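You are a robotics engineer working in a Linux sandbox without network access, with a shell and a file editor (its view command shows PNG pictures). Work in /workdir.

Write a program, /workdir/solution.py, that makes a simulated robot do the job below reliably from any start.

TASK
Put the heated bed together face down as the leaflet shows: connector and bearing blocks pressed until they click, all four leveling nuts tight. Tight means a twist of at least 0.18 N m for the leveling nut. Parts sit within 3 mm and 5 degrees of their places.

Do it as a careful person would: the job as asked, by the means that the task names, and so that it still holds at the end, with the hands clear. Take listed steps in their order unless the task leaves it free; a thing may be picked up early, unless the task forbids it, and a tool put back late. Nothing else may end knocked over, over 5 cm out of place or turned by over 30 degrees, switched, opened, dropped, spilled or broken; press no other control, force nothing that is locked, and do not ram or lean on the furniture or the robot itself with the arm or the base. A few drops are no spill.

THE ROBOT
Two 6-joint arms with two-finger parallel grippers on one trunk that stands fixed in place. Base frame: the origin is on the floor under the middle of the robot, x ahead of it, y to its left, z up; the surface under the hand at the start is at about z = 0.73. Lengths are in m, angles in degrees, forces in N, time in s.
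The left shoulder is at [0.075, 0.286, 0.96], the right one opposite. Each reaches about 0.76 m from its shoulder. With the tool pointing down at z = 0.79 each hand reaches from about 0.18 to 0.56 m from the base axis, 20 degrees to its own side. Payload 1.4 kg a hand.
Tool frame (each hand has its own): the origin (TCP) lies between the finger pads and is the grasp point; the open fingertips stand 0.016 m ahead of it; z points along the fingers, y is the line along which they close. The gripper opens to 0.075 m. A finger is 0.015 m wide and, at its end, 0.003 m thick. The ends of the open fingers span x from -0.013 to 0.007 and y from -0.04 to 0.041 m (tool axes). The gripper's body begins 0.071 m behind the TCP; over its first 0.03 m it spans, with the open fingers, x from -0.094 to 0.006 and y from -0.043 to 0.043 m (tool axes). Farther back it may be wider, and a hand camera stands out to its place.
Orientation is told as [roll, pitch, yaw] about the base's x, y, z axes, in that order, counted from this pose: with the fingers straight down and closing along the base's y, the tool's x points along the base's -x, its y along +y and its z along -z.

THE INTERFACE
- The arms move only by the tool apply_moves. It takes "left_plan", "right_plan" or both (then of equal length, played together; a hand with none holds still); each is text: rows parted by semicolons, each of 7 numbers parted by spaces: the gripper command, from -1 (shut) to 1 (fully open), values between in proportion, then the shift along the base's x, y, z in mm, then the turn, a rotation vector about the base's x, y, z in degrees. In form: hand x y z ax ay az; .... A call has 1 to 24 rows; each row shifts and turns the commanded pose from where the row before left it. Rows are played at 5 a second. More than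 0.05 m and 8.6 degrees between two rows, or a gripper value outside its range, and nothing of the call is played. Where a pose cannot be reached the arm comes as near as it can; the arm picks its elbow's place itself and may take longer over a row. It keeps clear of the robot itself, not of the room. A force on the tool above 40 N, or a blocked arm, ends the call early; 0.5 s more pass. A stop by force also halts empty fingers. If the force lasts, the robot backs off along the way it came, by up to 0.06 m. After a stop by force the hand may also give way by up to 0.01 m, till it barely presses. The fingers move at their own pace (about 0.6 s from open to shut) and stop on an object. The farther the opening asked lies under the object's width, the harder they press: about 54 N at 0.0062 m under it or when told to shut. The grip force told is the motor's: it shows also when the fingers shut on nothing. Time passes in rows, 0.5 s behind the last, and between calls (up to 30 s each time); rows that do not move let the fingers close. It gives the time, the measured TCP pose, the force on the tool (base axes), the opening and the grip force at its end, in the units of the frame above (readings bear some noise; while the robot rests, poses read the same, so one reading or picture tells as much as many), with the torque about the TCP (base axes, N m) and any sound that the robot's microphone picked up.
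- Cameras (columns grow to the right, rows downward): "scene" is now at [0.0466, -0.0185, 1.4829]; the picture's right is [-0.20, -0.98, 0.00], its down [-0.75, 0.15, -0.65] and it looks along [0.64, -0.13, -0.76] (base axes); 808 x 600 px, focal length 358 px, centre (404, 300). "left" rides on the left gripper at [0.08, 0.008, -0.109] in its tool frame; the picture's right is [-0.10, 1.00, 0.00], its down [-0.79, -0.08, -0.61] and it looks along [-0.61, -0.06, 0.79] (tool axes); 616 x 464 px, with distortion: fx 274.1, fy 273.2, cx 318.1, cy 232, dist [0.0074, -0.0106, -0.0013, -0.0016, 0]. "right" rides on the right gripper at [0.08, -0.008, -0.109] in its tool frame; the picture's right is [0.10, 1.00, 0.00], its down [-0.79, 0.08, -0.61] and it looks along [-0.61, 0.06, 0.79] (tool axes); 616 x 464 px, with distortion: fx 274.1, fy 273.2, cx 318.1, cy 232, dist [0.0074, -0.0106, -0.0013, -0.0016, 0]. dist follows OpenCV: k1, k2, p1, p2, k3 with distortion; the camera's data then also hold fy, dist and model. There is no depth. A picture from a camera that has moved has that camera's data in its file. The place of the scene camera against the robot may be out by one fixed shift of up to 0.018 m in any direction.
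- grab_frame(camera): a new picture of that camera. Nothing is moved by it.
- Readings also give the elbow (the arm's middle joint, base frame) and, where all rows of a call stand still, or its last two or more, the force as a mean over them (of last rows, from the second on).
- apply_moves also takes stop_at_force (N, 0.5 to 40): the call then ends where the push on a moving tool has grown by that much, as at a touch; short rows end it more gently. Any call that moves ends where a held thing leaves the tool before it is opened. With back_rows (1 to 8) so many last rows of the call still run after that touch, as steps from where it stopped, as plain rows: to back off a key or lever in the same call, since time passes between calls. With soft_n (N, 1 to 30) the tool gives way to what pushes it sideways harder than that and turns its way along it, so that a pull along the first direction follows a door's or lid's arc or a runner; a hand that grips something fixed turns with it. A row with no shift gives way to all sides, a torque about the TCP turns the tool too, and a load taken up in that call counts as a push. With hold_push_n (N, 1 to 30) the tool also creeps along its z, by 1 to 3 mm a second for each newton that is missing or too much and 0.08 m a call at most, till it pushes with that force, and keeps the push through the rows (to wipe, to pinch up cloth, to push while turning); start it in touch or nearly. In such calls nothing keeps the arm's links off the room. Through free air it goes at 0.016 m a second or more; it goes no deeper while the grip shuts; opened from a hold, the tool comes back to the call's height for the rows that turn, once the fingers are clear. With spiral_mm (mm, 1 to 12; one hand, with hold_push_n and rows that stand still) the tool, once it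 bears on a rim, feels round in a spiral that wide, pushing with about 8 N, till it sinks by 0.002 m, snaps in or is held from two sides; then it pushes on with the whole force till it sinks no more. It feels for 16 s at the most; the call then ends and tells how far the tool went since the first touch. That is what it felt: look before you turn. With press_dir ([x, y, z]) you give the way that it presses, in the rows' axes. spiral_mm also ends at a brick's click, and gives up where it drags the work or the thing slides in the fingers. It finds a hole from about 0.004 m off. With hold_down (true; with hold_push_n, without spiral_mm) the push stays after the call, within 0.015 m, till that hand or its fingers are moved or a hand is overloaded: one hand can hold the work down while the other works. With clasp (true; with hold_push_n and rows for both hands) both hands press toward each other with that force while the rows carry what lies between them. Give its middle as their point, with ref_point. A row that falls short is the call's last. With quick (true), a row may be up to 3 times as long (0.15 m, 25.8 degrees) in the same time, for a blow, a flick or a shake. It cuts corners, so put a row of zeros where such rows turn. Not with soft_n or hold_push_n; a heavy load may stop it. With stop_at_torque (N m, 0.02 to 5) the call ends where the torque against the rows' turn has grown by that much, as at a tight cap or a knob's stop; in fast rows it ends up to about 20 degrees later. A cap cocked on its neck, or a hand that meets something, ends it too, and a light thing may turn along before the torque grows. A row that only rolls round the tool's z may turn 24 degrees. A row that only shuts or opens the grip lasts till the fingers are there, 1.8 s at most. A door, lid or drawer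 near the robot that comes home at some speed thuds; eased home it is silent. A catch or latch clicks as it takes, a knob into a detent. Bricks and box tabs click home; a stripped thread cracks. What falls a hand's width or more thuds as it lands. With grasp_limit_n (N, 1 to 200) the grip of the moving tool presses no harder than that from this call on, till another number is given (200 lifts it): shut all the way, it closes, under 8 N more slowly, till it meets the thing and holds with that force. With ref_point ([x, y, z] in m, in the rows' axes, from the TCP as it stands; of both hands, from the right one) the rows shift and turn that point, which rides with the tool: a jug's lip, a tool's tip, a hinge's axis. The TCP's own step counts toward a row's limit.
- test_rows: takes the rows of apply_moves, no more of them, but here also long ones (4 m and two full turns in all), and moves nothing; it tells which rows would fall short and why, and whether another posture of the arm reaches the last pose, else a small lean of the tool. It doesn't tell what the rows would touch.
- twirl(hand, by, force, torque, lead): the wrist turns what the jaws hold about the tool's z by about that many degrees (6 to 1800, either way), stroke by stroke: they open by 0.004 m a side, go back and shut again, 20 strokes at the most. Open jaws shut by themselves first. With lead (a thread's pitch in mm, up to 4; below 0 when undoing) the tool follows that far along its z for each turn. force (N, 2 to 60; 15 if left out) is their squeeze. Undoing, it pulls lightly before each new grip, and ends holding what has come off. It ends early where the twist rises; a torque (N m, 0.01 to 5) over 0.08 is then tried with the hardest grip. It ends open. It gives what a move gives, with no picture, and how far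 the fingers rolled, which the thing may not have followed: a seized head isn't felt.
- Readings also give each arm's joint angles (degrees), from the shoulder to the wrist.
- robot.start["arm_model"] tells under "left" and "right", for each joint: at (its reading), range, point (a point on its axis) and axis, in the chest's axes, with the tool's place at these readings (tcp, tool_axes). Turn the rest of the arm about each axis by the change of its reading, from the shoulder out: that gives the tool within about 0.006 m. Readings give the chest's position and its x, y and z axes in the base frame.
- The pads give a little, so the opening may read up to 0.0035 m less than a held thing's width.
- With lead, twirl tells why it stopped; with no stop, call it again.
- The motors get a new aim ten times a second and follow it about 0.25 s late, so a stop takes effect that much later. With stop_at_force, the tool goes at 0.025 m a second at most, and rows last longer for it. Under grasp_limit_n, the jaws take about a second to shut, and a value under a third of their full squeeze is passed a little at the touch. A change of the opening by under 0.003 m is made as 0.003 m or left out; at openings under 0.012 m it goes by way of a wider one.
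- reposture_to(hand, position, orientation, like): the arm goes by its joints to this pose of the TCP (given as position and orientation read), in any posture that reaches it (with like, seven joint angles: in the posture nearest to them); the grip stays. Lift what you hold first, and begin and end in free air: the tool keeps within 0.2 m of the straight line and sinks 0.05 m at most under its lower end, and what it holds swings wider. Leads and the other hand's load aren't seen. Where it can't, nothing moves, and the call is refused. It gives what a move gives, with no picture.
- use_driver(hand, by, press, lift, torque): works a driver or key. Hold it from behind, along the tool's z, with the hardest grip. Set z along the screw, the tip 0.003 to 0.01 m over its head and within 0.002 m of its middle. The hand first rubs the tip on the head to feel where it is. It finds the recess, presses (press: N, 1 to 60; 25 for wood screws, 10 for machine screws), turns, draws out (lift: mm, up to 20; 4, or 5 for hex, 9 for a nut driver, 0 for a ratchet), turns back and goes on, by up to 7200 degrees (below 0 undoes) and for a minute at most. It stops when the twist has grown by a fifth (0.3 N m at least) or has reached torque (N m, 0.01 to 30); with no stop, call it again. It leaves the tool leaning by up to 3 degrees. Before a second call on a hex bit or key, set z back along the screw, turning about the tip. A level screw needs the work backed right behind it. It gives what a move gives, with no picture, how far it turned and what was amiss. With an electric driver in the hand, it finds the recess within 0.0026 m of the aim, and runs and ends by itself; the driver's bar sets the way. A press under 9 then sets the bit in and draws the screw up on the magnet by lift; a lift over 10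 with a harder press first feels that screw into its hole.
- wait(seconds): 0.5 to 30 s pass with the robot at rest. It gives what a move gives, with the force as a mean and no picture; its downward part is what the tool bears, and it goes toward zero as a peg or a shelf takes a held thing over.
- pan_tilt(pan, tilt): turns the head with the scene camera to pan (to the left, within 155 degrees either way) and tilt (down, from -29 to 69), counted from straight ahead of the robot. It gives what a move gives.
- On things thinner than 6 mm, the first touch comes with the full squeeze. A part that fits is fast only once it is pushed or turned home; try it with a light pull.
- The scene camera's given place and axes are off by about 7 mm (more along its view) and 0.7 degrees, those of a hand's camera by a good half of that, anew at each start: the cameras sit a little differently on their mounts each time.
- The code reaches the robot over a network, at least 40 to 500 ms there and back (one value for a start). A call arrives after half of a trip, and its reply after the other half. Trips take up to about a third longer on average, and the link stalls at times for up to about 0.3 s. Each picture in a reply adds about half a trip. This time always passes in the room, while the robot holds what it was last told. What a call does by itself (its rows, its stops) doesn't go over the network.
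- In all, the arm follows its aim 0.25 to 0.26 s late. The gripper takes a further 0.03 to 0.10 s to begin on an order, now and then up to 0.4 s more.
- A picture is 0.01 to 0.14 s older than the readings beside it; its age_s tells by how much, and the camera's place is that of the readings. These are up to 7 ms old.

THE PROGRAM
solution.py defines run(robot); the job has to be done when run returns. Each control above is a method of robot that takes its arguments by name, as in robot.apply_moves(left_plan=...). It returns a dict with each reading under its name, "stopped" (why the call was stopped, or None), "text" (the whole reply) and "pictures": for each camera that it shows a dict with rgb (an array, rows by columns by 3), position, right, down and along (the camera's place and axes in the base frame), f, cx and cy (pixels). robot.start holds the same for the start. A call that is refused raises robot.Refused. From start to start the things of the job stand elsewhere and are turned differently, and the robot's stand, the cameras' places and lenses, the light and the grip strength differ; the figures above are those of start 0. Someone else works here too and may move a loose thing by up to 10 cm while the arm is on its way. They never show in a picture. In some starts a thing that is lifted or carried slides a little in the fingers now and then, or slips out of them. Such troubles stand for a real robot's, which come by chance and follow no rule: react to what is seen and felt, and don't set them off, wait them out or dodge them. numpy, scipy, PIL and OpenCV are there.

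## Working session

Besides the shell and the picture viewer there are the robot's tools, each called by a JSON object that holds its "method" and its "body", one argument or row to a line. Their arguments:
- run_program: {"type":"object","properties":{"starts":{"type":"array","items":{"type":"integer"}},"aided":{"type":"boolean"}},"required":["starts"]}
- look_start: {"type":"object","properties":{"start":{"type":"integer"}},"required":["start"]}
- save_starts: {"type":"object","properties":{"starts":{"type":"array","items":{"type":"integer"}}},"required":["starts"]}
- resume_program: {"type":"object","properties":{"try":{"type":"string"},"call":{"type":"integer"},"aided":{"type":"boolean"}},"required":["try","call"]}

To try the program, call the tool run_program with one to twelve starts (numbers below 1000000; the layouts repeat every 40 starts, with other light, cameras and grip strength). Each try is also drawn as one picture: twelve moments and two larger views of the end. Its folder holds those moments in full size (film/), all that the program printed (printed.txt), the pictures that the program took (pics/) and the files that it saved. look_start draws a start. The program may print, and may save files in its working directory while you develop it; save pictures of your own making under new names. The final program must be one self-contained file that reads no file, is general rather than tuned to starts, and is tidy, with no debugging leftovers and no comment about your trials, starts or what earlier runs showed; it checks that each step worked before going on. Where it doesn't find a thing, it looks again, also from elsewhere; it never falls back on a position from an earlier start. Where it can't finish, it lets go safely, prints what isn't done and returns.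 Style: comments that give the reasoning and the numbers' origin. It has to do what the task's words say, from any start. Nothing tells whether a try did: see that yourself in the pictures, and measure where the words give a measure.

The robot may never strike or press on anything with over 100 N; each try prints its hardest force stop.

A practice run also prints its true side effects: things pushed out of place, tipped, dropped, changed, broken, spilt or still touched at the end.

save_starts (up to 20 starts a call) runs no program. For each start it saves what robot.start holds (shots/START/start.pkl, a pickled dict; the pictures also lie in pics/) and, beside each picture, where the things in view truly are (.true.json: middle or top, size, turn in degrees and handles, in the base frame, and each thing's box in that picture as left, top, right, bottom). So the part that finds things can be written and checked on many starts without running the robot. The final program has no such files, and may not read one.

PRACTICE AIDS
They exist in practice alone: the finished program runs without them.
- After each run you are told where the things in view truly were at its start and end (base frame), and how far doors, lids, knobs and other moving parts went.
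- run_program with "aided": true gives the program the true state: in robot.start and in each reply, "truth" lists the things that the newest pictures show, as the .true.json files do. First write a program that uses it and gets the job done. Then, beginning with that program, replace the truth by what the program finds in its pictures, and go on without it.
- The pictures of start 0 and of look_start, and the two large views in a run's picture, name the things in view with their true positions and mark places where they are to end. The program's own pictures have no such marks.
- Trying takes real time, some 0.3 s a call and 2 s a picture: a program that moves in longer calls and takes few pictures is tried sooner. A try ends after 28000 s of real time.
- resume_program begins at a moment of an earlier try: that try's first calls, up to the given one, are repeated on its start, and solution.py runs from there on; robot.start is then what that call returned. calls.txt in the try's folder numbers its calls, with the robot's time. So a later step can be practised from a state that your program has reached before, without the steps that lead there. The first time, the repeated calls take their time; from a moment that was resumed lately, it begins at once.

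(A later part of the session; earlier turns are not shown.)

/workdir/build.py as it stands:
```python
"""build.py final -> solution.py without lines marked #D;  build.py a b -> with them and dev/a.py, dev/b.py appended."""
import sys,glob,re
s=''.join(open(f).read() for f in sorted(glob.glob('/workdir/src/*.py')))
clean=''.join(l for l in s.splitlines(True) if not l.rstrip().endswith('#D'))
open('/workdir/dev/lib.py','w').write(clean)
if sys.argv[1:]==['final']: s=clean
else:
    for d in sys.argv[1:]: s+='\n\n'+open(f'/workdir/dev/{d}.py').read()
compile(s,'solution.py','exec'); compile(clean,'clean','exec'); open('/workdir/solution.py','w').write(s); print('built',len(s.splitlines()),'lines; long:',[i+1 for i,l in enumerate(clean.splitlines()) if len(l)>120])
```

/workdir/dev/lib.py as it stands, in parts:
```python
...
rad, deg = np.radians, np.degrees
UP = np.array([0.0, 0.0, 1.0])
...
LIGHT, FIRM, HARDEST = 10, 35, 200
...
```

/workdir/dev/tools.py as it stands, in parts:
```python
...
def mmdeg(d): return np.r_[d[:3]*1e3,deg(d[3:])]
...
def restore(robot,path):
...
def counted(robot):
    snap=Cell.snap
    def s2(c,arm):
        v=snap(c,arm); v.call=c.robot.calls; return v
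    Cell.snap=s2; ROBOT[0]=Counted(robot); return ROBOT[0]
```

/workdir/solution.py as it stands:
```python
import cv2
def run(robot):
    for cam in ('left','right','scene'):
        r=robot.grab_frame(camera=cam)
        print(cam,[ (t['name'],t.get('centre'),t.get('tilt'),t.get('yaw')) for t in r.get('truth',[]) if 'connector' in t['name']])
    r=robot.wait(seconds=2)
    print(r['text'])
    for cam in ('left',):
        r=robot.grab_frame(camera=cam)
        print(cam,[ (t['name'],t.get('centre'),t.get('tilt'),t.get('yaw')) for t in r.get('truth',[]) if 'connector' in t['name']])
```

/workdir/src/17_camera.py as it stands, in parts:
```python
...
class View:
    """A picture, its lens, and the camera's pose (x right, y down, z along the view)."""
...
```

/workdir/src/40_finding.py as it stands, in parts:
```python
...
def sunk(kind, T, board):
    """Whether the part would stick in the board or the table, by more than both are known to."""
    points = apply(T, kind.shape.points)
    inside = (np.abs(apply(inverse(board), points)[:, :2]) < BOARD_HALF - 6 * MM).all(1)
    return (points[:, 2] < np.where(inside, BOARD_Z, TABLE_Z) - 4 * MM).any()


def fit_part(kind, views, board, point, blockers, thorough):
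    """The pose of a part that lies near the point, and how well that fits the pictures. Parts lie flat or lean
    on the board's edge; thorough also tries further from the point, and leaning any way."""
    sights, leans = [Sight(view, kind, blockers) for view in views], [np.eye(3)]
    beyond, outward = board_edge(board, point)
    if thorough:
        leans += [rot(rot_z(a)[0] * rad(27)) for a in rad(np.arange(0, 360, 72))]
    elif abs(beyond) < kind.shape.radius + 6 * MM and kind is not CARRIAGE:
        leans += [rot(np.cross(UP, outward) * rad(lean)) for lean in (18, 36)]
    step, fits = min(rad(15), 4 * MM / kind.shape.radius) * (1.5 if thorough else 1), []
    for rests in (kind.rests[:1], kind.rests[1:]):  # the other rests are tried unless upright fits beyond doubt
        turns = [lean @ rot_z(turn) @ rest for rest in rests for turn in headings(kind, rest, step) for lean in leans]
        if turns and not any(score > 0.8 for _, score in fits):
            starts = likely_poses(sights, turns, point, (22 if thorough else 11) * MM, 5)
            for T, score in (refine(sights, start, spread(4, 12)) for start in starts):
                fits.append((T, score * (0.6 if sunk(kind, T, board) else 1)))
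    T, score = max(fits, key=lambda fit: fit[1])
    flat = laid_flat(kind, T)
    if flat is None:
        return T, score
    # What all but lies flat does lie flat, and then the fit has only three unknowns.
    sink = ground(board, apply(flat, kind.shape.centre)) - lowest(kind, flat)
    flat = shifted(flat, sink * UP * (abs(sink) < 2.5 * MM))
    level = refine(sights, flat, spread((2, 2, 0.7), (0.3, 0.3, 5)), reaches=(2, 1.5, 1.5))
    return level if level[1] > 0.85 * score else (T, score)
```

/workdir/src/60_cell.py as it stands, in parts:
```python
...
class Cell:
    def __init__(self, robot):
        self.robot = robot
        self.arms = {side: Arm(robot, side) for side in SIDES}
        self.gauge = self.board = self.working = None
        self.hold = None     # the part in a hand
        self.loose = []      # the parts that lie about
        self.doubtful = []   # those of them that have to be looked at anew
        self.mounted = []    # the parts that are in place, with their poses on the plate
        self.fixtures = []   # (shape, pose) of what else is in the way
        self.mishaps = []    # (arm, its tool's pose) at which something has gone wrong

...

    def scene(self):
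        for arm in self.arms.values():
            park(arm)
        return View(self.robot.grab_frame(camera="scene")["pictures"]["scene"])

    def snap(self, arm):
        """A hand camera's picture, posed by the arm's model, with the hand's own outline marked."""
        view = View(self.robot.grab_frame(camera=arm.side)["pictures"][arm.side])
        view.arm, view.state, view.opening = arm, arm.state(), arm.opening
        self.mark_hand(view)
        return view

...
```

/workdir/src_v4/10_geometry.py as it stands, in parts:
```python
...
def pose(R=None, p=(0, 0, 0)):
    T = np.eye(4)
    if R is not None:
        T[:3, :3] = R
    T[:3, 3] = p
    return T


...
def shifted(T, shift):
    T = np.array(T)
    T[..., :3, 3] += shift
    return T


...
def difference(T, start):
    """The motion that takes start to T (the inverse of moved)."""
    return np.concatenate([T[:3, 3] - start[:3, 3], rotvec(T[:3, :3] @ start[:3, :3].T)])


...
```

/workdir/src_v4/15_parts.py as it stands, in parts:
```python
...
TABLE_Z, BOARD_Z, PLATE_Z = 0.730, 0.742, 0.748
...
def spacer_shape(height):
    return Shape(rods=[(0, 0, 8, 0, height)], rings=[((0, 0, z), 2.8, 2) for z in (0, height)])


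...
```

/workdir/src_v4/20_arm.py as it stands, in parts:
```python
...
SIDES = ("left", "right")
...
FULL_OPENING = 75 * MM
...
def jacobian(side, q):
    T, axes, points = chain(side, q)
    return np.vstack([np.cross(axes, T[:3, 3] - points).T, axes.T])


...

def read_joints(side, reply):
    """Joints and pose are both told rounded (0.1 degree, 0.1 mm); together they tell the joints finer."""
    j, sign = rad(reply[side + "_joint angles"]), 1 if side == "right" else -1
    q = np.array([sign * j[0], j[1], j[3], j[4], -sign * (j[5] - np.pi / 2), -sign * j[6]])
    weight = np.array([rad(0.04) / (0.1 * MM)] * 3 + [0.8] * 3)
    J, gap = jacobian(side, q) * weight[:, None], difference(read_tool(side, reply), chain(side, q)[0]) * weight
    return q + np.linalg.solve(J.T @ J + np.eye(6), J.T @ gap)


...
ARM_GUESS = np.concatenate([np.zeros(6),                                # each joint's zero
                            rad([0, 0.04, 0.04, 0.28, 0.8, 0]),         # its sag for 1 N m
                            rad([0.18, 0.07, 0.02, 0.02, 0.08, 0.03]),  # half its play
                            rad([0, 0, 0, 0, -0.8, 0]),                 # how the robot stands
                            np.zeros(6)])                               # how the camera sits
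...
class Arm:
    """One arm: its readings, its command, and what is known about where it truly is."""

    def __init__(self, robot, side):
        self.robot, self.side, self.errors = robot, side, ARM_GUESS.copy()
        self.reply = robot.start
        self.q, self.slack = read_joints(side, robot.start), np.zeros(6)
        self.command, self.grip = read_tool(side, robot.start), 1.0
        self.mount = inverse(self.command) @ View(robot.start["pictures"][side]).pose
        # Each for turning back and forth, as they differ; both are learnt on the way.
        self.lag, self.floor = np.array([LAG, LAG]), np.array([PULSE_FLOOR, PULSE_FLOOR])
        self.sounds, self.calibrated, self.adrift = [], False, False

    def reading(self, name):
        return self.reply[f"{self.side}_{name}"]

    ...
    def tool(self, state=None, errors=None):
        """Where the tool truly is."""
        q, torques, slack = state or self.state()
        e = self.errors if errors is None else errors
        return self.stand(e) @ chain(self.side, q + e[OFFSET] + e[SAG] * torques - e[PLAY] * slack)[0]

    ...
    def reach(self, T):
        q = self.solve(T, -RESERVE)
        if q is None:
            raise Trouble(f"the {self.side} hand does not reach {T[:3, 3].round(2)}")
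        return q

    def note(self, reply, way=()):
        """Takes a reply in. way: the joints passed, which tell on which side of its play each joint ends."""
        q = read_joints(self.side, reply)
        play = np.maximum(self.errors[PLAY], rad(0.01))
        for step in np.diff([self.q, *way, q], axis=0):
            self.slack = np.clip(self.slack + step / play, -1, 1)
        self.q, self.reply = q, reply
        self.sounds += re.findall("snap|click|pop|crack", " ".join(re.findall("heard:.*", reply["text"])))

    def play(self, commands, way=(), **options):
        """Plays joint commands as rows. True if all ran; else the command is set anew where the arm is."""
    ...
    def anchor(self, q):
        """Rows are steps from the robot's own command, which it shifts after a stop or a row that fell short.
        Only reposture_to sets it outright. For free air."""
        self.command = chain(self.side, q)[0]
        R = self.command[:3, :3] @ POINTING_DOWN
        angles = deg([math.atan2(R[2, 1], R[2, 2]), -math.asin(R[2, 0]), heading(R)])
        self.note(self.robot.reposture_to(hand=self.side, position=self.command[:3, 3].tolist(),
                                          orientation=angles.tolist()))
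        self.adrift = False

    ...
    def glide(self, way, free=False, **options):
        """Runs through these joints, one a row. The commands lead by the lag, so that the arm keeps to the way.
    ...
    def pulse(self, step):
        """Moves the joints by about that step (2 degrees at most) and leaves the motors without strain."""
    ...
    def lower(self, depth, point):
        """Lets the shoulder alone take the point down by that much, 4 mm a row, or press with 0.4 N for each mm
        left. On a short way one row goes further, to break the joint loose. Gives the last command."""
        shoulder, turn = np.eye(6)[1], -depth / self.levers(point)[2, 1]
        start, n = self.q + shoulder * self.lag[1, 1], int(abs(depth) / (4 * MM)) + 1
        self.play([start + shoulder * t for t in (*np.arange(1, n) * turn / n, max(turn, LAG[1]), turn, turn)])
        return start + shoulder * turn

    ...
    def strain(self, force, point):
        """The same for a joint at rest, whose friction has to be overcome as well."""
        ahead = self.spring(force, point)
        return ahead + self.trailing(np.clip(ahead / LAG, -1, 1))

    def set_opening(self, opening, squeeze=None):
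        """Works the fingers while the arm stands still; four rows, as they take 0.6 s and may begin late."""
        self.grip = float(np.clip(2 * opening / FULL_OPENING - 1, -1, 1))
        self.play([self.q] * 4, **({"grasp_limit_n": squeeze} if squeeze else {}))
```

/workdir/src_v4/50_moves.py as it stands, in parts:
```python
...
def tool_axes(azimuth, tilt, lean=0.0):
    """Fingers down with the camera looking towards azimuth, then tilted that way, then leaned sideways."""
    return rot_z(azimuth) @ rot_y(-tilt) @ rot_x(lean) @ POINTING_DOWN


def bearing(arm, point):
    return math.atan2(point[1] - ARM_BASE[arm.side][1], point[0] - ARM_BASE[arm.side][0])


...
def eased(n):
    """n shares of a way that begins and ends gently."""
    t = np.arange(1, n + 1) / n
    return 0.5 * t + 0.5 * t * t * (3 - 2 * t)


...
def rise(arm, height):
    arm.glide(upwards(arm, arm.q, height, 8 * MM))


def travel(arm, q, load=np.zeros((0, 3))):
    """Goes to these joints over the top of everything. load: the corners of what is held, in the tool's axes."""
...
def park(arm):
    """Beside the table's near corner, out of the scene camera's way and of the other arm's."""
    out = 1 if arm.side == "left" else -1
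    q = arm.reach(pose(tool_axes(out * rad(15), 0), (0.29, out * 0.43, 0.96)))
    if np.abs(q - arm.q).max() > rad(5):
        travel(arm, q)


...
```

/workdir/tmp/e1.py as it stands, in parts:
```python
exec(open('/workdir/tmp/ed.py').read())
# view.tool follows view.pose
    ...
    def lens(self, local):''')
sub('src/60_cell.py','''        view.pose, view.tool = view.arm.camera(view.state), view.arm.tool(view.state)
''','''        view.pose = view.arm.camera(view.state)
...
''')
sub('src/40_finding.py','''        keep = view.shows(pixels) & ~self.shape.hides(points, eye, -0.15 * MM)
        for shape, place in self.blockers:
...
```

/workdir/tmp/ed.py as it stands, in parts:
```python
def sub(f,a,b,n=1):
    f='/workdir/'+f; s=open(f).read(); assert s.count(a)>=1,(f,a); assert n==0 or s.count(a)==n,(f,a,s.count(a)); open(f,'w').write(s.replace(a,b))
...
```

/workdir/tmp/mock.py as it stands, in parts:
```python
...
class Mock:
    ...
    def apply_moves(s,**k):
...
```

```bash
cd /workdir; for r in 025_start8 025_start33 025_start39 026_start8 027_start8 027_start21 027_start33 027_start39 027_start4; do echo == $r; grep "=====.*final\|  press\|snap\|blocked" runs/$r/log.txt | grep -v "spacer\|relief\|nut\|carriage" | awk '/=====/{print substr($0,1,40); next} /press/{printf "   %s", $0; print ""; next} {print "      " substr($0,1,110)}' | grep -B1 "=====\|'snap'\|False" | grep -v "^--" | cut -c1-130; done 2>/dev/null | head -150
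```

```text
== 025_start8
===== 410.5 connector final cost 2.23 le
===== 824.2 connector final cost 2.37 le
== 025_start33
===== 962.0 connector final cost 1.89 le
== 025_start39
===== 424.0 connector final cost 2.51 ri
===== 891.7 connector final cost 2.55 ri
      TEXT #841 1196.1 apply_moves ['stopped in row 3 (right hand): the arm was blocked; the commanded pose is now t
     press 29 False [-0.7, 0.4, 6.0] [ 0.1  0.1  0.2  0.3  0.1 -0.3] []
== 026_start8
===== 422.7 connector final cost 2.02 le
== 027_start8
===== 411.0 connector final cost 2.02 le
      TEXT #275 471.1 apply_moves ['heard: snap']
     press 29 True [-2.6, 0.6, 28.7] [-0.   1.1  0.8 -0.5  0.1  0.3] ['snap']
===== 665.0 bearing block final cost 1.3
      TEXT #505 800.8 apply_moves ['heard: snap']
     press 29 True [-0.2, -1.9, 28.8] [-0.1  1.2  0.2  0.9  1.1  0. ] ['snap']
      TEXT #506 801.5 apply_moves ['stopped in row 1 (right hand): the arm was blocked; the commanded pose is now th
===== 804.7 bearing block final cost 1.3
      TEXT #536 840.1 apply_moves ['heard: snap']
     press 22 True [1.0, 0.3, 24.1] [-0.   0.3  0.7 -0.1  0.6 -0. ] ['snap']
== 027_start21
===== 348.3 connector final cost 1.66 le
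      TEXT #232 400.9 apply_moves ['heard: snap']
     press 22 True [-0.8, -0.3, 23.6] [-0.2  0.7  0.3 -1.  -0.1  0.1] ['snap']
===== 223.4 bearing block final cost 1.0
      TEXT #518 789.6 apply_moves ['stopped in row 3 (right hand): the arm was blocked; the commanded pose is now th
     press 36 False [-0.1, -0.4, 7.4] [ 0.   0.2 -0.1  0.1  0.  -0. ] []
      TEXT #551 827.0 apply_moves ['stopped in row 3 (right hand): the arm was blocked; the commanded pose is now th
     press 36 False [-0.8, 1.3, 7.5] [ 0.   0.6 -0.3  0.1 -0.1 -0. ] []
      TEXT #586 866.0 apply_moves ['stopped in row 3 (right hand): the arm was blocked; the commanded pose is now th
     press 36 False [-0.3, 0.5, 6.6] [-0.   0.4 -0.3  0.3  0.  -0. ] []
      TEXT #621 905.6 apply_moves ['stopped in row 3 (right hand): the arm was blocked; the commanded pose is now th
     press 36 False [-1.0, 0.8, 7.9] [ 0.2  0.3 -0.  -0.1 -0.5 -0.1] []
      TEXT #644 930.7 apply_moves ['stopped in row 3 (right hand): the arm was blocked; the commanded pose is now th
     press 36 False [-1.3, -0.7, 7.3] [-0.1  0.1 -0.1  0.1  0.2 -0. ] []
== 027_start33
===== 454.3 connector final cost 1.7 lef
      TEXT #246 513.1 apply_moves ['heard: snap']
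     press 15 True [-0.1, 0.2, 14.3] [ 0.   0.6  0.2 -1.1 -0.3 -0. ] ['snap']
===== 679.0 bearing block final cost 1.0
      TEXT #429 812.8 apply_moves ['heard: snap']
     press 22 True [-0.4, 2.1, 23.5] [ 0.1  0.3  0.6 -0.3 -0.4  0.1] ['snap']
===== 863.7 bearing block final cost 5.7
===== 1032.6 bearing block final cost 1.
      TEXT #567 1091.4 apply_moves ['stopped in row 3 (left hand): the arm was blocked; the commanded pose is now th
     press 29 False [-1.2, 0.2, 6.9] [-0.1 -0.1  0.4 -0.3 -0.2  0.1] []
===== 1167.4 bearing block final cost 1.
      TEXT #650 1247.6 apply_moves ['heard: snap']
     press 22 True [-3.0, 1.6, 22.2] [-0.2  0.7  0.1  0.   0.8 -0.1] ['snap']
== 027_start39
===== 516.1 connector final cost 2.18 ri
      TEXT #304 574.8 apply_moves ['heard: snap']
     press 15 True [0.3, 0.5, 15.4] [ 0.1  0.2  0.7 -0.8  0.1 -0.2] ['snap']
===== 825.8 bearing block final cost 1.1
      TEXT #556 956.2 apply_moves ['heard: snap']
     press 15 True [0.1, -0.8, 18.4] [ 0.1  0.2  0.3 -0.1  0.5 -0.1] ['snap']
===== 960.9 bearing block final cost 1.2
      TEXT #589 1000.9 apply_moves ['heard: snap']
     press 22 True [0.6, -1.1, 23.8] [-0.1  0.2  0.5 -0.3  0.7 -0. ] ['snap']
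== 027_start4
===== 719.1 connector final cost 2.02 le
===== 878.1 connector final cost 2.28 le
      TEXT #465 957.0 apply_moves ['heard: snap']
     press 15 True [1.4, -1.6, 15.0] [-0.   0.6  0.3 -0.7  0.1 -0.1] ['snap']
===== 1367.6 bearing block final cost 1.
      TEXT #717 1415.8 apply_moves ['heard: snap']
     press 22 True [0.6, -1.4, 24.1] [-0.2  0.6  0.4 -0.4 -0.   0.1] ['snap']
===== 1476.4 bearing block final cost 1.
      TEXT #783 1548.2 apply_moves ['heard: snap']
     press 22 True [0.2, 0.8, 24.0] [ 0.   0.2  0.7 -0.2 -0.2  0.2] ['snap']
```

```bash
cd /workdir; grep -l "left the tool" runs/*/log.txt runs/*/printed.txt 2>/dev/null; grep -h "left the tool" runs/*/log.txt | cut -c1-150; for r in runs/02[4-7]*; do echo $r takes $(grep -c "^  shut" $r/log.txt 2>/dev/null); grep "TROUBLE" $r/log.txt 2>/dev/null | cut -c1-130; done; grep -h "^  nut" runs/027_start{8,39,33}/log.txt | awk '{print $0}' | cut -c1-100 | tail -32
```

```text
runs/021_start30/log.txt
TEXT 1204.6 ['stopped in row 23 (right hand): the held thing left the tool; the commanded pose is now the measured one']
runs/024_start21 takes 0
runs/024_start33 takes 1
runs/024_start39 takes 1
runs/024_start8 takes 0
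runs/025_start21 takes 5
TROUBLE the connector is no longer where it was 310.6 assemble do mount take
TROUBLE the connector does not sit in the fingers as it should 397.1 assemble do mount take look
TROUBLE the connector is no longer where it was 475.6 assemble do mount take
TROUBLE the connector does not sit in the fingers as it should 572.5 assemble do mount take look
TROUBLE the connector is no longer where it was 660.4 assemble do mount take
TROUBLE the connector does not sit in the fingers as it should 740.7 assemble do mount take look
TROUBLE the connector does not sit in the fingers as it should 836.3 assemble do mount take look
runs/025_start33 takes 5
TROUBLE the strain relief does not go on 743.0 assemble do mount put_on start_on
TROUBLE the connector does not sit in the fingers as it should 1059.2 assemble do mount put_on start_on line_up look
runs/025_start39 takes 5
TROUBLE the connector does not go on 829.0 assemble do mount put_on start_on
TROUBLE the connector does not go on 1233.2 assemble do mount put_on start_on
runs/025_start8 takes 5
TROUBLE the connector does not sit in the fingers as it should 767.3 assemble do mount put_on start_on line_up look
TROUBLE the bed plate is no longer where it was 1208.1 assemble do mount put_on start_on line_up
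runs/026_start8 takes 3
TROUBLE the connector does not go in 609.2 assemble do mount put_on fit_connector
runs/027_start21 takes 9
TROUBLE the bearing block does not go on @ do do mount put_on fit_block start_on 930.7 assemble do
TROUBLE no carriage is to be found @ do do mount choose_carry 1121.8 assemble do
TROUBLE no carriage is to be found @ do do mount choose_carry 1305.6 assemble do
runs/027_start28 takes
runs/027_start33 takes 19
TROUBLE the bearing block has shifted too far in the fingers @ do do mount put_on fit_block start_on line_up 901.6 assemble do
TROUBLE the bearing block has shifted too far in the fingers @ do do mount put_on fit_block start_on line_up 1095.6 assemble do
runs/027_start39 takes 17
TROUBLE the connector is not where it was set down @ do do mount set_down 420.1 assemble do
TROUBLE the tall spacer has shifted too far in the fingers @ do do mount put_on fit_spacer start_on line_up 737.8 assemble do
runs/027_start4 takes 20
TROUBLE the connector is not where it was set down @ do do mount set_down 598.2 assemble do
TROUBLE the connector has shifted too far in the fingers @ do do mount put_on fit_connector line_up 749.5 assemble do
TROUBLE the bearing block is no longer where it was @ do do mount take 1430.4 assemble do
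TROUBLE the left hand does not reach [0.4 0.1 1.1] @ do do mount put_on fit_nut start_on line_up lift straight reach 1836.0 assemb
TROUBLE the left arm was stopped on its way: stopped in row 10 (left hand): the force on the tool passed its limit at 236 N (the r
TROUBLE the bed plate is not to be seen 1893.0 assemble take_stock check_plate spot_plate
TROUBLE the bed plate is not to be seen 1920.0 assemble take_stock check_plate spot_plate
TROUBLE the bed plate is not to be seen 1947.4 assemble take_stock check_plate spot_plate
TROUBLE the bed plate is not to be seen 1974.8 assemble take_stock check_plate spot_plate
TROUBLE the bed plate is not to be seen 2002.3 assemble take_stock check_plate spot_plate
runs/027_start8 takes 16
TROUBLE the short spacer is no longer where it was @ do do mount take 482.9 assemble do
TROUBLE the leveling nut does not go on @ do do mount put_on fit_nut start_on 1401.7 assemble do
  nut 2205.0 0.65 103 [-0.   0.1  5.1 -0.7  0.2  0. ] gap [ -4.3   1.5 -15.5] #1100 TRUE-mine [-0.  
  nut 2215.6 0.73 86 [ 0.4  0.2  4.8 -0.8 -0.1 -0. ] gap [1.3 2.2 9.7] #1108 TRUE-mine [-0.   0.   5
  nut 2240.5 0.67 94 [ 0.1 -0.1  4.9 -0.6 -0.1 -0. ] gap [-2.8 -0.6 -4.9] #1118 TRUE-mine [-0.   0. 
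  nut 2261.1 0.68 95 [ 0.3 -0.1  4.7 -0.6 -0.5  0. ] gap [-4.  -0.4 -5.1] #1126 TRUE-mine [-0.   0. 
  nut 2280.1 0.68 98 [ 0.1 -0.2  4.2 -0.9 -0.3  0. ] gap [-4.  -0.6 -5.4] #1134 TRUE-mine [1.  0.  4
  nut 2300.6 0.67 100 [ 0.1  0.1  3.7 -0.8  0.  -0. ] gap [-4.2 -0.6 -5.8] #1142 TRUE-mine [ 0.  -1.
  nut 2323.1 0.65 100 [ 0.1 -0.1  3.6 -0.7 -0.   0. ] gap [-4.2 -0.1 -6.1] #1152 TRUE-mine [ 0.  -1.
  nut 2347.7 0.68 101 [ 0.2 -0.2  3.1 -1.  -0.   0. ] gap [-3.7 -0.1 -7.1] #1162 TRUE-mine [-1.  -1.
  nut 2368.3 0.67 95 [ 0.1 -0.2  2.8 -1.  -0.  -0. ] gap [-3.7  0.1 -6.9] #1170 TRUE-mine [-1.  -1. 
  nut 2389.3 0.65 100 [ 0.1 -0.2  2.5 -0.7 -0.  -0. ] gap [-3.3 -0.2 -7.7] #1179 TRUE-mine [0.  0.  
  nut 2409.6 0.67 102 [ 0.2 -0.2  2.  -0.6 -0.2  0. ] gap [-4.3 -0.8 -7.8] #1187 TRUE-mine [0.  0.  
  nut 2430.2 0.65 98 [ 0.1 -0.1  1.5 -0.6 -0.4  0. ] gap [-4.3 -0.6 -7.7] #1196 TRUE-mine [0.  0.  1
  nut 2451.0 0.65 106 [ 0.  -0.3  1.3 -1.   0.3 -0. ] gap [-4.1 -2.7 -8.2] #1205 TRUE-mine [0.  1.  
  nut 2472.4 0.64 103 [ 0.1 -0.2  0.9 -0.8 -0.2 -0. ] gap [-4.  -0.9 -8.7] #1213 TRUE-mine [0.  0.  
  nut 2494.4 0.63 101 [ 0.1 -0.3  0.9 -0.6  0.2  0. ] gap [  2.3   1.7 -15.3] #1223 TRUE-mine [1.  1
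  nut 2503.5 0.65 88 [ 0.2 -0.4  1.1 -0.2  0.1 -0. ] gap [ 1.8  1.1 -0.4] #1230 TRUE-mine [1.  1.  0
  nut 2585.6 0.78 81 [ 0.2  0.4  4.7 -0.1 -0.6 -0. ] gap [ -0.6  -1.1 -15.6] #1280 TRUE-mine [ 1.  -
  nut 2593.2 0.79 79 [ 0.2  0.3  4.8  0.  -0.5 -0. ] gap [1.1 0.7 0.7] #1286 TRUE-mine [ 1.  -0.   5
  nut 2615.5 0.78 84 [ 0.2  0.3  4.4 -0.2 -0.7 -0. ] gap [-2.1  1.8 -2.7] #1293 TRUE-mine [ 0.  -0. 
  nut 2639.6 0.76 78 [ 0.3  0.1  4.2 -0.3 -0.7 -0. ] gap [-2.5 -0.3 -3. ] #1301 TRUE-mine [ 0.  -0. 
  nut 2663.7 0.79 78 [ 0.2  0.2  3.7 -0.6 -0.9 -0. ] gap [-1.4 -0.4 -3.2] #1309 TRUE-mine [ 0.  -0. 
  nut 2688.2 0.77 81 [ 0.2 -0.   3.6 -0.9 -0.8 -0. ] gap [-3.3 -0.6 -4.1] #1319 TRUE-mine [0.  0.  3
  nut 2713.0 0.77 80 [ 0.4  0.   3.1 -0.5 -0.7 -0. ] gap [-3.5 -0.7 -4.4] #1328 TRUE-mine [0.  0.  3
  nut 2739.4 0.76 77 [ 0.2  0.1  2.5 -0.3 -0.5 -0. ] gap [-5.5  0.3 -5.1] #1338 TRUE-mine [-0.1 -1. 
  nut 2765.5 0.78 76 [ 0.3  0.2  2.  -0.4 -0.5 -0. ] gap [-4.2 -1.6 -5.6] #1348 TRUE-mine [-0.1  0. 
  nut 2791.1 0.78 76 [ 0.2  0.2  1.7 -0.7 -0.8  0. ] gap [-5.4 -1.  -6. ] #1358 TRUE-mine [ 0.7 -1. 
  nut 2816.3 0.79 76 [ 0.2  0.1  1.4 -0.6 -0.6 -0. ] gap [-4.7 -1.2 -6.6] #1368 TRUE-mine [-0.4 -0. 
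  nut 2841.7 0.79 76 [ 0.4  0.3  0.6 -0.8 -0.7 -0. ] gap [-5.1 -1.3 -7.1] #1378 TRUE-mine [0.4 0.9 1
  nut 2867.5 0.8 73 [ 0.3  0.3  0.5 -0.5 -0.8 -0. ] gap [-5.1 -2.4 -7.4] #1388 TRUE-mine [ 0.1 -0.2 
  nut 2892.3 0.76 65 [ 0.3  0.2  0.4 -0.5 -0.9 -0. ] gap [-5.4 -0.4 -7.6] #1398 TRUE-mine [ 0.7 -1.4
  nut 2912.8 0.83 71 [-0.3  0.1  0.5 -0.7 -1.1 -0. ] gap [ -0.2   9.2 -12.6] #1409 TRUE-mine [0.5 0.
  nut 2926.6 0.78 66 [ 0.1  0.1  0.5 -0.9 -0.5 -0. ] gap [ 0.2 -1.5 -1. ] #1419 TRUE-mine [0.5 0.5 0
```

```bash
cd /workdir; tail -42 runs/027_start33/pulses.txt | head -24 | cut -c1-150; tail -22 runs/027_start33/glides.txt | cut -c1-150; grep "^  stroke\|^  spanner" runs/027_start33/log.txt | tail -16
```

```text
aim 2 [ 1.7  2.4  0.   1.  -1.   0.3] h 0.45 step [  0.   0.   0. -42.  31. 140.]
aim 0 [-1.8  0.5  0.   0.5 -0.4  0.4] h 4.21 step [ 0. 60.  0.  0.  0.  0.]
aim 1 [-1.3  1.6  0.   0.8 -0.8  0.2] h -0.64 step [ 0.  0.  0.  0. 63.  0.]
aim 2 [ 1.4  1.3  0.   0.6 -1.6  0.2] h -0.7 step [0. 0. 0. 0. 0. 0.]
aim 0 [-1.8  0.6  0.   0.4 -0.5  0.6] h 4.89 step [ 0. 71.  0.  0.  0.  0.]
aim 1 [-1.   1.8  0.   1.  -1.   0.4] h 0.94 step [ 0.  0.  0.  0. 66. 44.]
aim 2 [ 1.7  0.6  0.   0.6 -2.1 -0.1] h 2.3 step [ 0. 32.  0.  0.  0.  0.]
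aim 0 [-3.5  1.8  0.   0.6 -0.7  0.4] h 5.71 step [37. 73.  0. 38. 31.  0.]
aim 1 [ 4.   0.6  0.   1.3 -2.  -0.6] h 1.19 step [  0.   0.   0. -45. -62. 221.]
aim 2 [ 2.3  0.8  0.   1.9 -1.7 -1.3] h 3.57 step [  0.  49.   0.   0. -15. 308.]
aim 0 [-2.  -0.   0.   0.8 -0.7  0.4] h 6.08 step [ 0. 89.  0. 34. 38.  0.]
aim 1 [ 1.5  0.7  0.   1.  -1.9  0.1] h 1.51 step [ 0. 20.  0.  0.  0.  0.]
aim 2 [ 3.   1.7  0.   1.4 -2.4  0.1] h 2.24 step [  0.  22.   0. -42. -18. 229.]
aim 0 [-3.2  0.7  0.   0.7 -0.7  0.5] h 6.32 step [  0.  90.   0.  43.  79. -12.]
aim 1 [ 1.1  0.   0.   0.8 -2.1  0.7] h 3.12 step [ 0. 45.  0.  0.  0.  0.]
aim 2 [ 2.7  0.9  0.   1.5 -2.6  0.6] h 3.76 step [  0.  52.   0.   0. -29. 364.]
aim 0 [-2.3  0.7  0.   0.8 -0.7  0.5] h 6.86 step [   0.  102.    0.    0.   58. -156.]
aim 1 [ 1.9 -0.6  0.   1.  -1.9  1.9] h 2.25 step [  0.  30.   0.   0. -55. 171.]
aim 2 [ 1.7 -0.3  0.   1.7 -2.   0.5] h 3.17 step [ 0. 46.  0.  0.  0.  0.]
aim 0 [-2.4  0.8  0.   0.8 -1.   0.3] h 7.85 step [   0.  118.    0.    0.   62. -143.]
aim 1 [ 2.8  0.8  0.   1.2 -2.4  1.6] h 2.92 step [  0.  39.   0.   0. -32. 354.]
aim 2 [ 4.   0.7  0.   1.7 -2.9 -0. ] h 4.94 step [  0.  59.   0. -38. -57. 266.]
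aim 0 [-2.6 -0.3  0.   0.7 -1.1  0.4] h 7.49 step [  0. 113.   0.  45.  42.   0.]
aim 1 [ 2.6 -0.7  0.   1.3 -2.5  0.2] h 2.11 step [  0.  28.   0.   0. -70. 235.]
glide right True False [-0.1 -0.1 -1.1 -1.   0.1  0.4] [  1.7   1.4  -2.9  12.3  24.2 177.7]
glide right True False [ 0.1 -0.1 -0.3 -0.8  0.1  0.6] [   0.2    1.3   -2.6   13.   -24.8 -178.3]
glide right True False [-0.1  0.1 -0.9 -0.9  0.   0.6] [  1.7   1.4  -2.9  12.2  24.2 177.9]
glide right True False [-0.1  0.  -0.2 -0.8  0.   0.6] [   0.5    1.    -2.    12.4  -25.4 -178.3]
glide right True False [-0.1 -0.  -1.3 -1.2  0.1  0.4] [  1.7   1.4  -2.8  12.2  24.6 177.7]
glide right True False [-0.   0.2  0.  -0.6  0.2  0.5] [   0.3    0.3   -0.8   10.3  -23.1 -179.3]
glide right True False [-0.3 -0.  -1.4 -1.4  0.2  0.6] [  2.    1.4  -2.8  12.1  24.  177.2]
glide right True False [-0.3 -0.  -0.3 -0.8  0.2  0.3] [   0.6    0.6   -1.3   11.1  -24.3 -178.7]
glide right True False [-0.3  0.  -1.5 -1.4  0.1  0.7] [  1.7   1.3  -2.8  12.   24.  177.6]
glide right True False [-0.3  0.1 -0.2 -0.9  0.1  0.4] [   0.6    0.4   -0.9   10.7  -24.4 -177.6]
glide right True False [-0.3  0.2 -1.4 -1.4  0.2  0.7] [  1.7   1.3  -2.7  11.9  24.  177.4]
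glide right True False [-0.4  0.2 -0.1 -0.9  0.1  0.2] [   0.5    0.3   -0.6    9.9  -23.4 -175.9]
glide right True False [-0.3  0.2 -1.4 -1.6 -0.   0.6] [  1.7   1.3  -2.7  11.8  23.9 177.4]
glide right True False [-0.4  0.2 -0.3 -1.   0.   0.4] [   0.6    0.3   -0.7   10.3  -23.9 -177.8]
glide right True False [-0.4  0.  -1.9 -1.9 -0.1  0.7] [  1.7   1.3  -2.6  11.6  23.9 177.4]
glide right True False [-0.5 -0.1 -0.6 -1.   0.2  0.4] [   0.7    0.    -0.1    8.1  -22.7 -177.8]
glide right True False [-0.4  0.2 -1.6 -1.5  0.   0.7] [  1.7   1.3  -2.6  11.5  23.9 176.5]
glide right False False [ -0.6  -3.4  -5.9   5.2  16.  103.6] [   0.8    0.1   -0.1    8.3  -22.4 -177.2]
glide right True False [ 0.1  0.3 -0.5 -0.3 -0.  -2.9] [-0.  -2.1 -1.6  3.7  0.   0. ]
glide right True True [ 0.2  0.2 -0.9  0.2  0.2  3.5] [ 1.7  2.5  4.3 -4.7  0.  -0. ]
glide right True False [-0.1  0.2 -0.2 -0.2  0.  -0. ] [-0.1 -3.7 -2.9  6.6  0.   0. ]
glide right True True [-0.3 -0.3 -0.3 -0.  -0.   0.3] [-68.7 -23.7   2.9  26.2   0.  -53.7]
  stroke True 0.58 [-6.4, -3.1, 0.1] [0.2, -0.25, 0.06]
  stroke False 73.83 [-0.7, 0.3, -0.3] [-0.01, -0.04, -0.13]
  spanner right 2.52 tilt 12.0 az 85.0 -95.0
  stroke True 0.86 [-2.6, -1.8, -0.1] [0.0, -0.07, 0.04]
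  stroke True 0.63 [-3.0, -1.6, -0.2] [-0.09, 0.02, 0.07]
  stroke True 0.61 [-1.4, -0.9, 0.9] [-0.2, 0.13, 0.09]
  stroke True 0.87 [-2.3, -1.4, 0.4] [-0.09, 0.09, 0.07]
  stroke True 0.52 [-3.4, -2.6, 0.1] [0.22, -0.2, 0.05]
  stroke True 0.76 [-3.3, -3.3, -0.5] [0.23, -0.2, 0.06]
  stroke True 0.55 [-1.8, -1.0, -0.6] [0.06, 0.04, 0.03]
  stroke True 0.59 [-2.8, -3.1, -0.1] [0.19, -0.21, 0.05]
  stroke True 0.71 [-2.3, -1.7, 0.0] [0.11, 0.02, 0.0]
  stroke True 0.63 [-0.2, -1.4, -2.2] [-0.09, 0.18, 0.04]
  stroke True 0.82 [-1.8, -0.9, -1.8] [-0.07, 0.15, 0.0]
  stroke True 0.91 [1.7, 1.7, 0.0] [0.13, -0.02, 0.05]
  stroke False 105.06 [-1.8, 0.2, 0.6] [-0.1, -0.11, -0.18]
```

```bash
cd /workdir; cat > tmp/e2.py <<'E'
exec(open('/workdir/tmp/ed.py').read())
# ---- sounds
sub('src/20_arm.py','''def read_joints(side, reply):''','''def heard(reply):
    return re.findall("snap|click|pop", " ".join(re.findall("heard:.*", reply["text"])))


def read_joints(side, reply):''')
sub('src/20_arm.py','''    def __init__(self, robot, side):
        self.robot, self.side, self.errors = robot, side, ARM_GUESS.copy()''','''    def __init__(self, robot, side, sounds):
        self.robot, self.side, self.sounds, self.errors = robot, side, sounds, ARM_GUESS.copy()''')
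sub('src/20_arm.py','''        self.sounds, self.calibrated, self.adrift = [], False, False''','''        self.calibrated, self.adrift = False, False''')
sub('src/20_arm.py','''        self.sounds += re.findall("snap|click|pop|crack", " ".join(re.findall("heard:.*", reply["text"])))''','''        self.sounds += heard(reply)''')
sub('src/20_arm.py','''                                          orientation=angles.tolist()))''','''                                          orientation=angles.tolist(), like=self.reading("joint angles")))''')
sub('src/60_cell.py','''        self.arms = {side: Arm(robot, side) for side in SIDES}
''','''        self.sounds = []     # all snaps and pops so far
        self.arms = {side: Arm(robot, side, self.sounds) for side in SIDES}
''')
sub('src/60_cell.py','''    def scene(self):
        for arm in self.arms.values():
            park(arm)
        return View(self.robot.grab_frame(camera="scene")["pictures"]["scene"])
''','''    def grab(self, camera):
        reply = self.robot.grab_frame(camera=camera)
        self.sounds += heard(reply)
        return View(reply["pictures"][camera])

    def scene(self):
        for arm in self.arms.values():
            park(arm)
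        return self.grab("scene")
''')
sub('src/60_cell.py','''View(self.robot.grab_frame(camera=arm.side)["pictures"][arm.side])''','''self.grab(arm.side)''')
# ---- shapes, priors
sub('src/15_parts.py','rods=[(0, 0, 8, 0, height)]','rods=[(0, 0, 7.8, 0, height)]')
sub('src/40_finding.py','''                fits.append((T, score * (0.6 if sunk(kind, T, board) else 1)))''','''                # From most sides a block or nut looks the same upside down, which is by far the rarer way to lie.
                fits.append((T, score * (0.6 if sunk(kind, T, board) else 0.85 if T[2, 2] < -0.7 else 1)))''')
E
python3 tmp/e2.py; cat > dev/expK.py <<'E'
def run(robot):
    r=counted(robot); cell=restore(r,'/workdir/runs/027_start39/c01_191.pkl'); cell.sounds=[]
    rep=r.wait(seconds=.5)
    for a in cell.arms.values(): a.note(rep); a.grip=2*a.opening/FULL_OPENING-1; a.anchor(a.q)
    cell.loose=[]
    arm=cell.arms['right']; c=np.array([.45,-.25,.86]); b=bearing(arm,c)
    def tl(az): R=tool_axes(b+az,rad(15)); return pose(R,c-.0125*R[:,2])
    q0=arm.reach(tl(rad(85))); travel(arm,q0); dq=rad([3,-3,3,3,3,-3])
    def ref(name):
        out=[]
        for s in (1,-1):
            arm.glide([q0+s*dq*t for t in eased(3)]); arm.glide([q0+s*dq*(1-t) for t in eased(4)]); out.append(arm.q-q0)
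        m=np.mean(out,0); P('ref',name,(100*deg(m)).round(),mmdeg(jacobian('right',q0)@m),arm.reply['time'])
    def strokes(n,**o):
        for _ in range(n):
            arm.glide([arm.reach(tl(rad(85-178*t))) for t in eased(27)],**o); arm.glide([arm.reach(tl(rad(-93+178*t))) for t in eased(26)])
    arm.anchor(q0); ref('a'); ref('a2')
    strokes(6); ref('strokes')
    arm.anchor(q0); ref('b'); strokes(6,stop_at_torque=.3); ref('strokes torque')
    arm.anchor(q0); ref('c')
    for _ in range(6): arm.set_opening(0.02); arm.set_opening(.048)
    ref('grips')
    arm.anchor(q0); ref('d'); rng=np.random.default_rng(0)
    for _ in range(30): arm.pulse(rad(rng.uniform(-.5,.5,6))*(rng.random(6)<.5))
    ref('pulses')
    arm.anchor(q0)
    for p,forces in (((.55,-.13),(24,31,39,46)),((.36,-.26),(24,31,39,46))):
        p=np.array([*p,BOARD_Z]); R=tool_axes(bearing(arm,p),rad(15)); tip=np.array([0,0,.016]); T=pose(R,p-R@tip)
        arm.set_opening(0,HARDEST); travel(arm,arm.reach(shifted(T,.008*UP))); arm.lower(.016,tip); start=arm.q
        for f in forces:
            cmd=start+arm.strain(-f*UP,tip); ok=arm.play([cmd,cmd]); P('press',f,ok,arm.reading('force'),mmdeg(difference(arm.command,arm.tool())))
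        if not arm.adrift: arm.play([arm.q])
        rise(arm,.04)
E
python3 build.py tools expK
```

```text
built 2625 lines; long: [2178, 2296, 2359, 2488]
```

{"method": "resume_program", "body": {
  "try": "027_start39",
  "call": 212,
  "aided": true
}}

```text
start 39: the program ran to its end; ended at 729 s after 152 calls; force stops 2, the hardest at 49 N; side effects: none; picture: runs/031_start39/film.png
truly, at the start (base frame, m): heated bed plate middle [0.457, -0.009, 0.76], turned -89.0 degrees; strain relief middle [0.355, 0.16, 0.748], turned -6.0 degrees; tall bed spacer middle [0.403, 0.33, 0.751], turned 87.0 degrees; tall bed spacer middle [0.331, 0.04, 0.751], turned -177.0 degrees; short bed spacer middle [0.245, 0.18, 0.736], turned 87.0 degrees; tall bed spacer middle [0.412, 0.114, 0.751], turned -149.0 degrees; bed carriage middle [0.5, 0.207, 0.756], turned -89.0 degrees; heater connector middle [0.383, 0.242, 0.748], turned -154.0 degrees; linear bearing block middle [0.334, -0.076, 0.754], turned 92.0 degrees; linear bearing block middle [0.383, -0.302, 0.754], turned 15.0 degrees; leveling nut middle [0.402, -0.132, 0.748], turned 158.0 degrees; leveling nut middle [0.31, -0.32, 0.748], turned 162.0 degrees; leveling nut middle [0.288, -0.143, 0.746], turned -150.0 degrees; leveling nut middle [0.539, -0.308, 0.748], turned -41.0 degrees; green work board middle [0.442, -0.009, 0.74], turned -89.0 degrees
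truly, at the end (base frame, m): heated bed plate middle [0.432, -0.024, 0.76], turned -97.0 degrees; strain relief middle [0.507, 0.01, 0.755], turned -99.0 degrees; tall bed spacer middle [0.403, 0.33, 0.751], turned 87.0 degrees; tall bed spacer middle [0.331, 0.04, 0.751], turned -177.0 degrees; short bed spacer middle [0.245, 0.18, 0.736], turned 87.0 degrees; tall bed spacer middle [0.412, 0.114, 0.751], turned -149.0 degrees; bed carriage middle [0.5, 0.207, 0.756], turned -89.0 degrees; heater connector middle [0.344, -0.2, 0.752], turned 28.0 degrees; linear bearing block middle [0.363, -0.23, 0.754], turned 137.0 degrees; linear bearing block middle [0.383, -0.302, 0.754], turned 15.0 degrees; leveling nut middle [0.402, -0.132, 0.748], turned 158.0 degrees; leveling nut middle [0.31, -0.319, 0.748], turned 162.0 degrees; leveling nut middle [0.288, -0.143, 0.745], turned -150.0 degrees; leveling nut middle [0.539, -0.308, 0.748], turned -41.0 degrees; orange cloth middle [0.428, 0.516, 0.748], its own corners [[0.534, 0.539, 0.731], [0.427, 0.546, 0.731], [0.362, 0.446, 0.744], [0.47, 0.571, 0.732]], 25% lying open; green work board middle [0.442, -0.009, 0.74], turned -89.0 degrees
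```

```bash
cd /workdir; cat runs/031*/log.txt | cut -c1-250; cat runs/031*/printed.txt | tail
```

```text
ref a [ -2.  -4.  35. -12.  -5.  -5.] [-1.3 -0.4 -1.2 -0.1  0.2 -0.1] 419.4
ref a2 [  5.  -0.  25.  -2. -13. -20.] [-1.4 -0.2 -1.  -0.2  0.3 -0.1] 425.4
ref strokes [-12.   9.  -2.  -1.   6.   9.] [ 0.1 -0.6 -0.5  0.1  0.1 -0. ] 515.8
ref b [  0. -10.  28.  -4.  -1.  -6.] [-1.2 -0.2 -0.5 -0.   0.1 -0.1] 522.6
ref strokes torque [-25.  19. -10.  10.  20.  34.] [ 0.2 -1.1 -0.8  0.2  0.1  0.1] 612.8
ref c [-11.   1.  24.   1.   1.   5.] [-1.2 -0.9 -1.  -0.   0.2 -0.1] 619.6
ref grips [  3. -13.  36.  -8.  -8.  -7.] [-1.4 -0.2 -0.6 -0.1  0.1 -0. ] 646.5
ref d [  3.  12.   1.  10.  -3. -11.] [-0.8  0.  -0.8 -0.1  0.2 -0.1] 653.3
ref pulses [  2. -27.  61. -22.  -1.  -7.] [-2.  -0.1 -0.8 -0.   0.1 -0. ] 696.1
press 24 True [-0.2, 0.0, 25.6] [-72.4 -23.3 -90.2  -6.6  16.9   3.9]
TEXT #331 707.9 apply_moves ['stopped in row 2 (right hand): the arm was blocked (hand on something outside); the commanded pose is now the measured one']
press 31 False [1.4, 0.2, 7.2] [ 0.2 -2.9 -1.1 -3.2  1.4  3.8]
TEXT #332 709.6 apply_moves ['stopped in row 5 (right hand): the arm was blocked (hand on something outside); the commanded pose is now the measured one']
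press 39 False [1.8, 0.0, 6.0] [ 0.  -2.7 -1.3 -3.1  1.4  3.8]
TEXT #333 711.3 apply_moves ['stopped in row 6 (right hand): the arm was blocked (hand on something outside); the commanded pose is now the measured one']
press 46 False [3.6, 0.8, 6.4] [ 0.1 -2.7 -1.3 -3.2  1.4  3.8]
press 24 True [0.2, -1.7, 29.0] [-38.   -4.6 -30.4  -2.2   8.8   4.1]
press 31 True [-0.1, -1.0, 34.1] [-42.4  -5.  -35.2  -2.1   9.4   4.1]
TEXT #341 726.0 apply_moves ['stopped in row 2 (right hand): the force on the tool passed its limit at 47 N (the readings are from after the stop); the commanded pose is now the measured one']
press 39 False [-0.4, 0.8, 9.2] [-2.1 -2.9 -1.6 -2.9  2.5  4.2]
TEXT #342 727.3 apply_moves ['stopped in row 3 (right hand): the force on the tool passed its limit at 49 N (the readings are from after the stop); the commanded pose is now the measured one']
press 46 False [0.5, -0.8, 8.4] [-2.2 -3.8 -1.9 -2.9  2.5  4.1]
```

```bash
cd /workdir; cat > dev/expK.py <<'E'
def run(robot):
    r=counted(robot); cell=restore(r,'/workdir/runs/027_start39/c01_191.pkl'); cell.sounds=[]
    rep=r.wait(seconds=.5)
    for a in cell.arms.values(): a.note(rep); a.grip=2*a.opening/FULL_OPENING-1; a.anchor(a.q)
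    cell.loose=[]
    arm=cell.arms['right']
    p=np.array([.55,-.13,BOARD_Z]); R=tool_axes(bearing(arm,p),rad(15)); tip=np.array([0,0,.016]); T=pose(R,p-R@tip)
    arm.set_opening(0,HARDEST)
    def touch():
        travel(arm,arm.reach(shifted(T,.008*UP))); arm.lower(.016,tip); return arm.q
    for f in (43,50):
        start=touch(); cmd=start+arm.strain(-20*UP,tip); arm.play([cmd,cmd])
        cmd=start+arm.strain(-f*UP,tip); ok=arm.play([cmd,cmd,cmd]); P('press from 20',f,ok,arm.reading('force'))
        if not arm.adrift: arm.play([arm.q])
        rise(arm,.04)
    start=touch()
    for k in range(3):
        rep=r.apply_moves(right_plan=';'.join(['-1 0 0 0 0 0 0']*15),hold_push_n=30,press_dir=[0,0,-1]); arm.note(rep); P('hold_push',arm.reading('force'),rep.get('right_mean force'),deg(arm.q-start),rep['time'])
    arm.anchor(arm.q); P('after',arm.reading('force'),deg(arm.q-start))
    rise(arm,.04)
E
python3 build.py tools expK
```

```text
built 2612 lines; long: [2178, 2296, 2359, 2488]
```

{"method": "resume_program", "body": {
  "try": "027_start39",
  "call": 212,
  "aided": true
}}

```text
start 39: the program ran to its end; ended at 450 s after 23 calls; force stops 0; side effects: none; picture: runs/032_start39/film.png
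truly, at the start (base frame, m): heated bed plate middle [0.457, -0.009, 0.76], turned -89.0 degrees; strain relief middle [0.355, 0.16, 0.748], turned -6.0 degrees; tall bed spacer middle [0.403, 0.33, 0.751], turned 87.0 degrees; tall bed spacer middle [0.331, 0.04, 0.751], turned -177.0 degrees; short bed spacer middle [0.245, 0.18, 0.736], turned 87.0 degrees; tall bed spacer middle [0.412, 0.114, 0.751], turned -149.0 degrees; bed carriage middle [0.5, 0.207, 0.756], turned -89.0 degrees; heater connector middle [0.383, 0.242, 0.748], turned -154.0 degrees; linear bearing block middle [0.334, -0.076, 0.754], turned 92.0 degrees; linear bearing block middle [0.383, -0.302, 0.754], turned 15.0 degrees; leveling nut middle [0.402, -0.132, 0.748], turned 158.0 degrees; leveling nut middle [0.31, -0.32, 0.748], turned 162.0 degrees; leveling nut middle [0.288, -0.143, 0.746], turned -150.0 degrees; leveling nut middle [0.539, -0.308, 0.748], turned -41.0 degrees; green work board middle [0.442, -0.009, 0.74], turned -89.0 degrees
truly, at the end (base frame, m): heated bed plate middle [0.432, -0.024, 0.76], turned -97.0 degrees; strain relief middle [0.507, 0.01, 0.755], turned -99.0 degrees; tall bed spacer middle [0.403, 0.33, 0.751], turned 87.0 degrees; tall bed spacer middle [0.331, 0.04, 0.751], turned -177.0 degrees; short bed spacer middle [0.245, 0.18, 0.736], turned 87.0 degrees; tall bed spacer middle [0.412, 0.114, 0.751], turned -149.0 degrees; bed carriage middle [0.5, 0.207, 0.756], turned -89.0 degrees; heater connector middle [0.344, -0.2, 0.752], turned 28.0 degrees; linear bearing block middle [0.444, -0.224, 0.754], turned 122.0 degrees; linear bearing block middle [0.383, -0.302, 0.754], turned 15.0 degrees; leveling nut middle [0.402, -0.132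, 0.748], turned 158.0 degrees; leveling nut middle [0.31, -0.319, 0.748], turned 162.0 degrees; leveling nut middle [0.288, -0.143, 0.746], turned -150.0 degrees; leveling nut middle [0.539, -0.308, 0.748], turned -41.0 degrees; green work board middle [0.442, -0.009, 0.74], turned -89.0 degrees; heated bed leaflet middle [0.735, -0.084, 0.863], turned -90.0 degrees
```

```bash
cd /workdir; cat runs/032*/log.txt | cut -c1-350; cat runs/032*/printed.txt | tail
```

```text
TEXT #199 418.6 apply_moves ['stopped in row 4 (right hand): the arm was blocked (hand on something outside); the commanded pose is now the measured one']
press from 20 43 False [0.1, -0.6, 6.8]
TEXT #205 428.7 apply_moves ['stopped in row 4 (right hand): the arm was blocked (hand on something outside); the commanded pose is now the measured one']
press from 20 50 False [1.5, 0.0, 7.4]
hold_push [-9.3, -3.5, 27.6] [-7.64, -2.98, 19.5] [ 0.   2.  -3.3  2.6 -0.  -0.1] 440.1
hold_push [-10.1, -3.0, 30.9] [-9.6, -3.2, 29.46] [ 0.1  2.3 -4.   3.1 -0.1 -0.1] 443.7
hold_push [-8.9, -3.3, 30.8] [-9.65, -3.26, 30.53] [ 0.   2.4 -4.1  3.2 -0.  -0.1] 447.3
after [1.4, 0.8, 4.3] [-0.   2.4 -4.8  3.8  0.   0. ]
```

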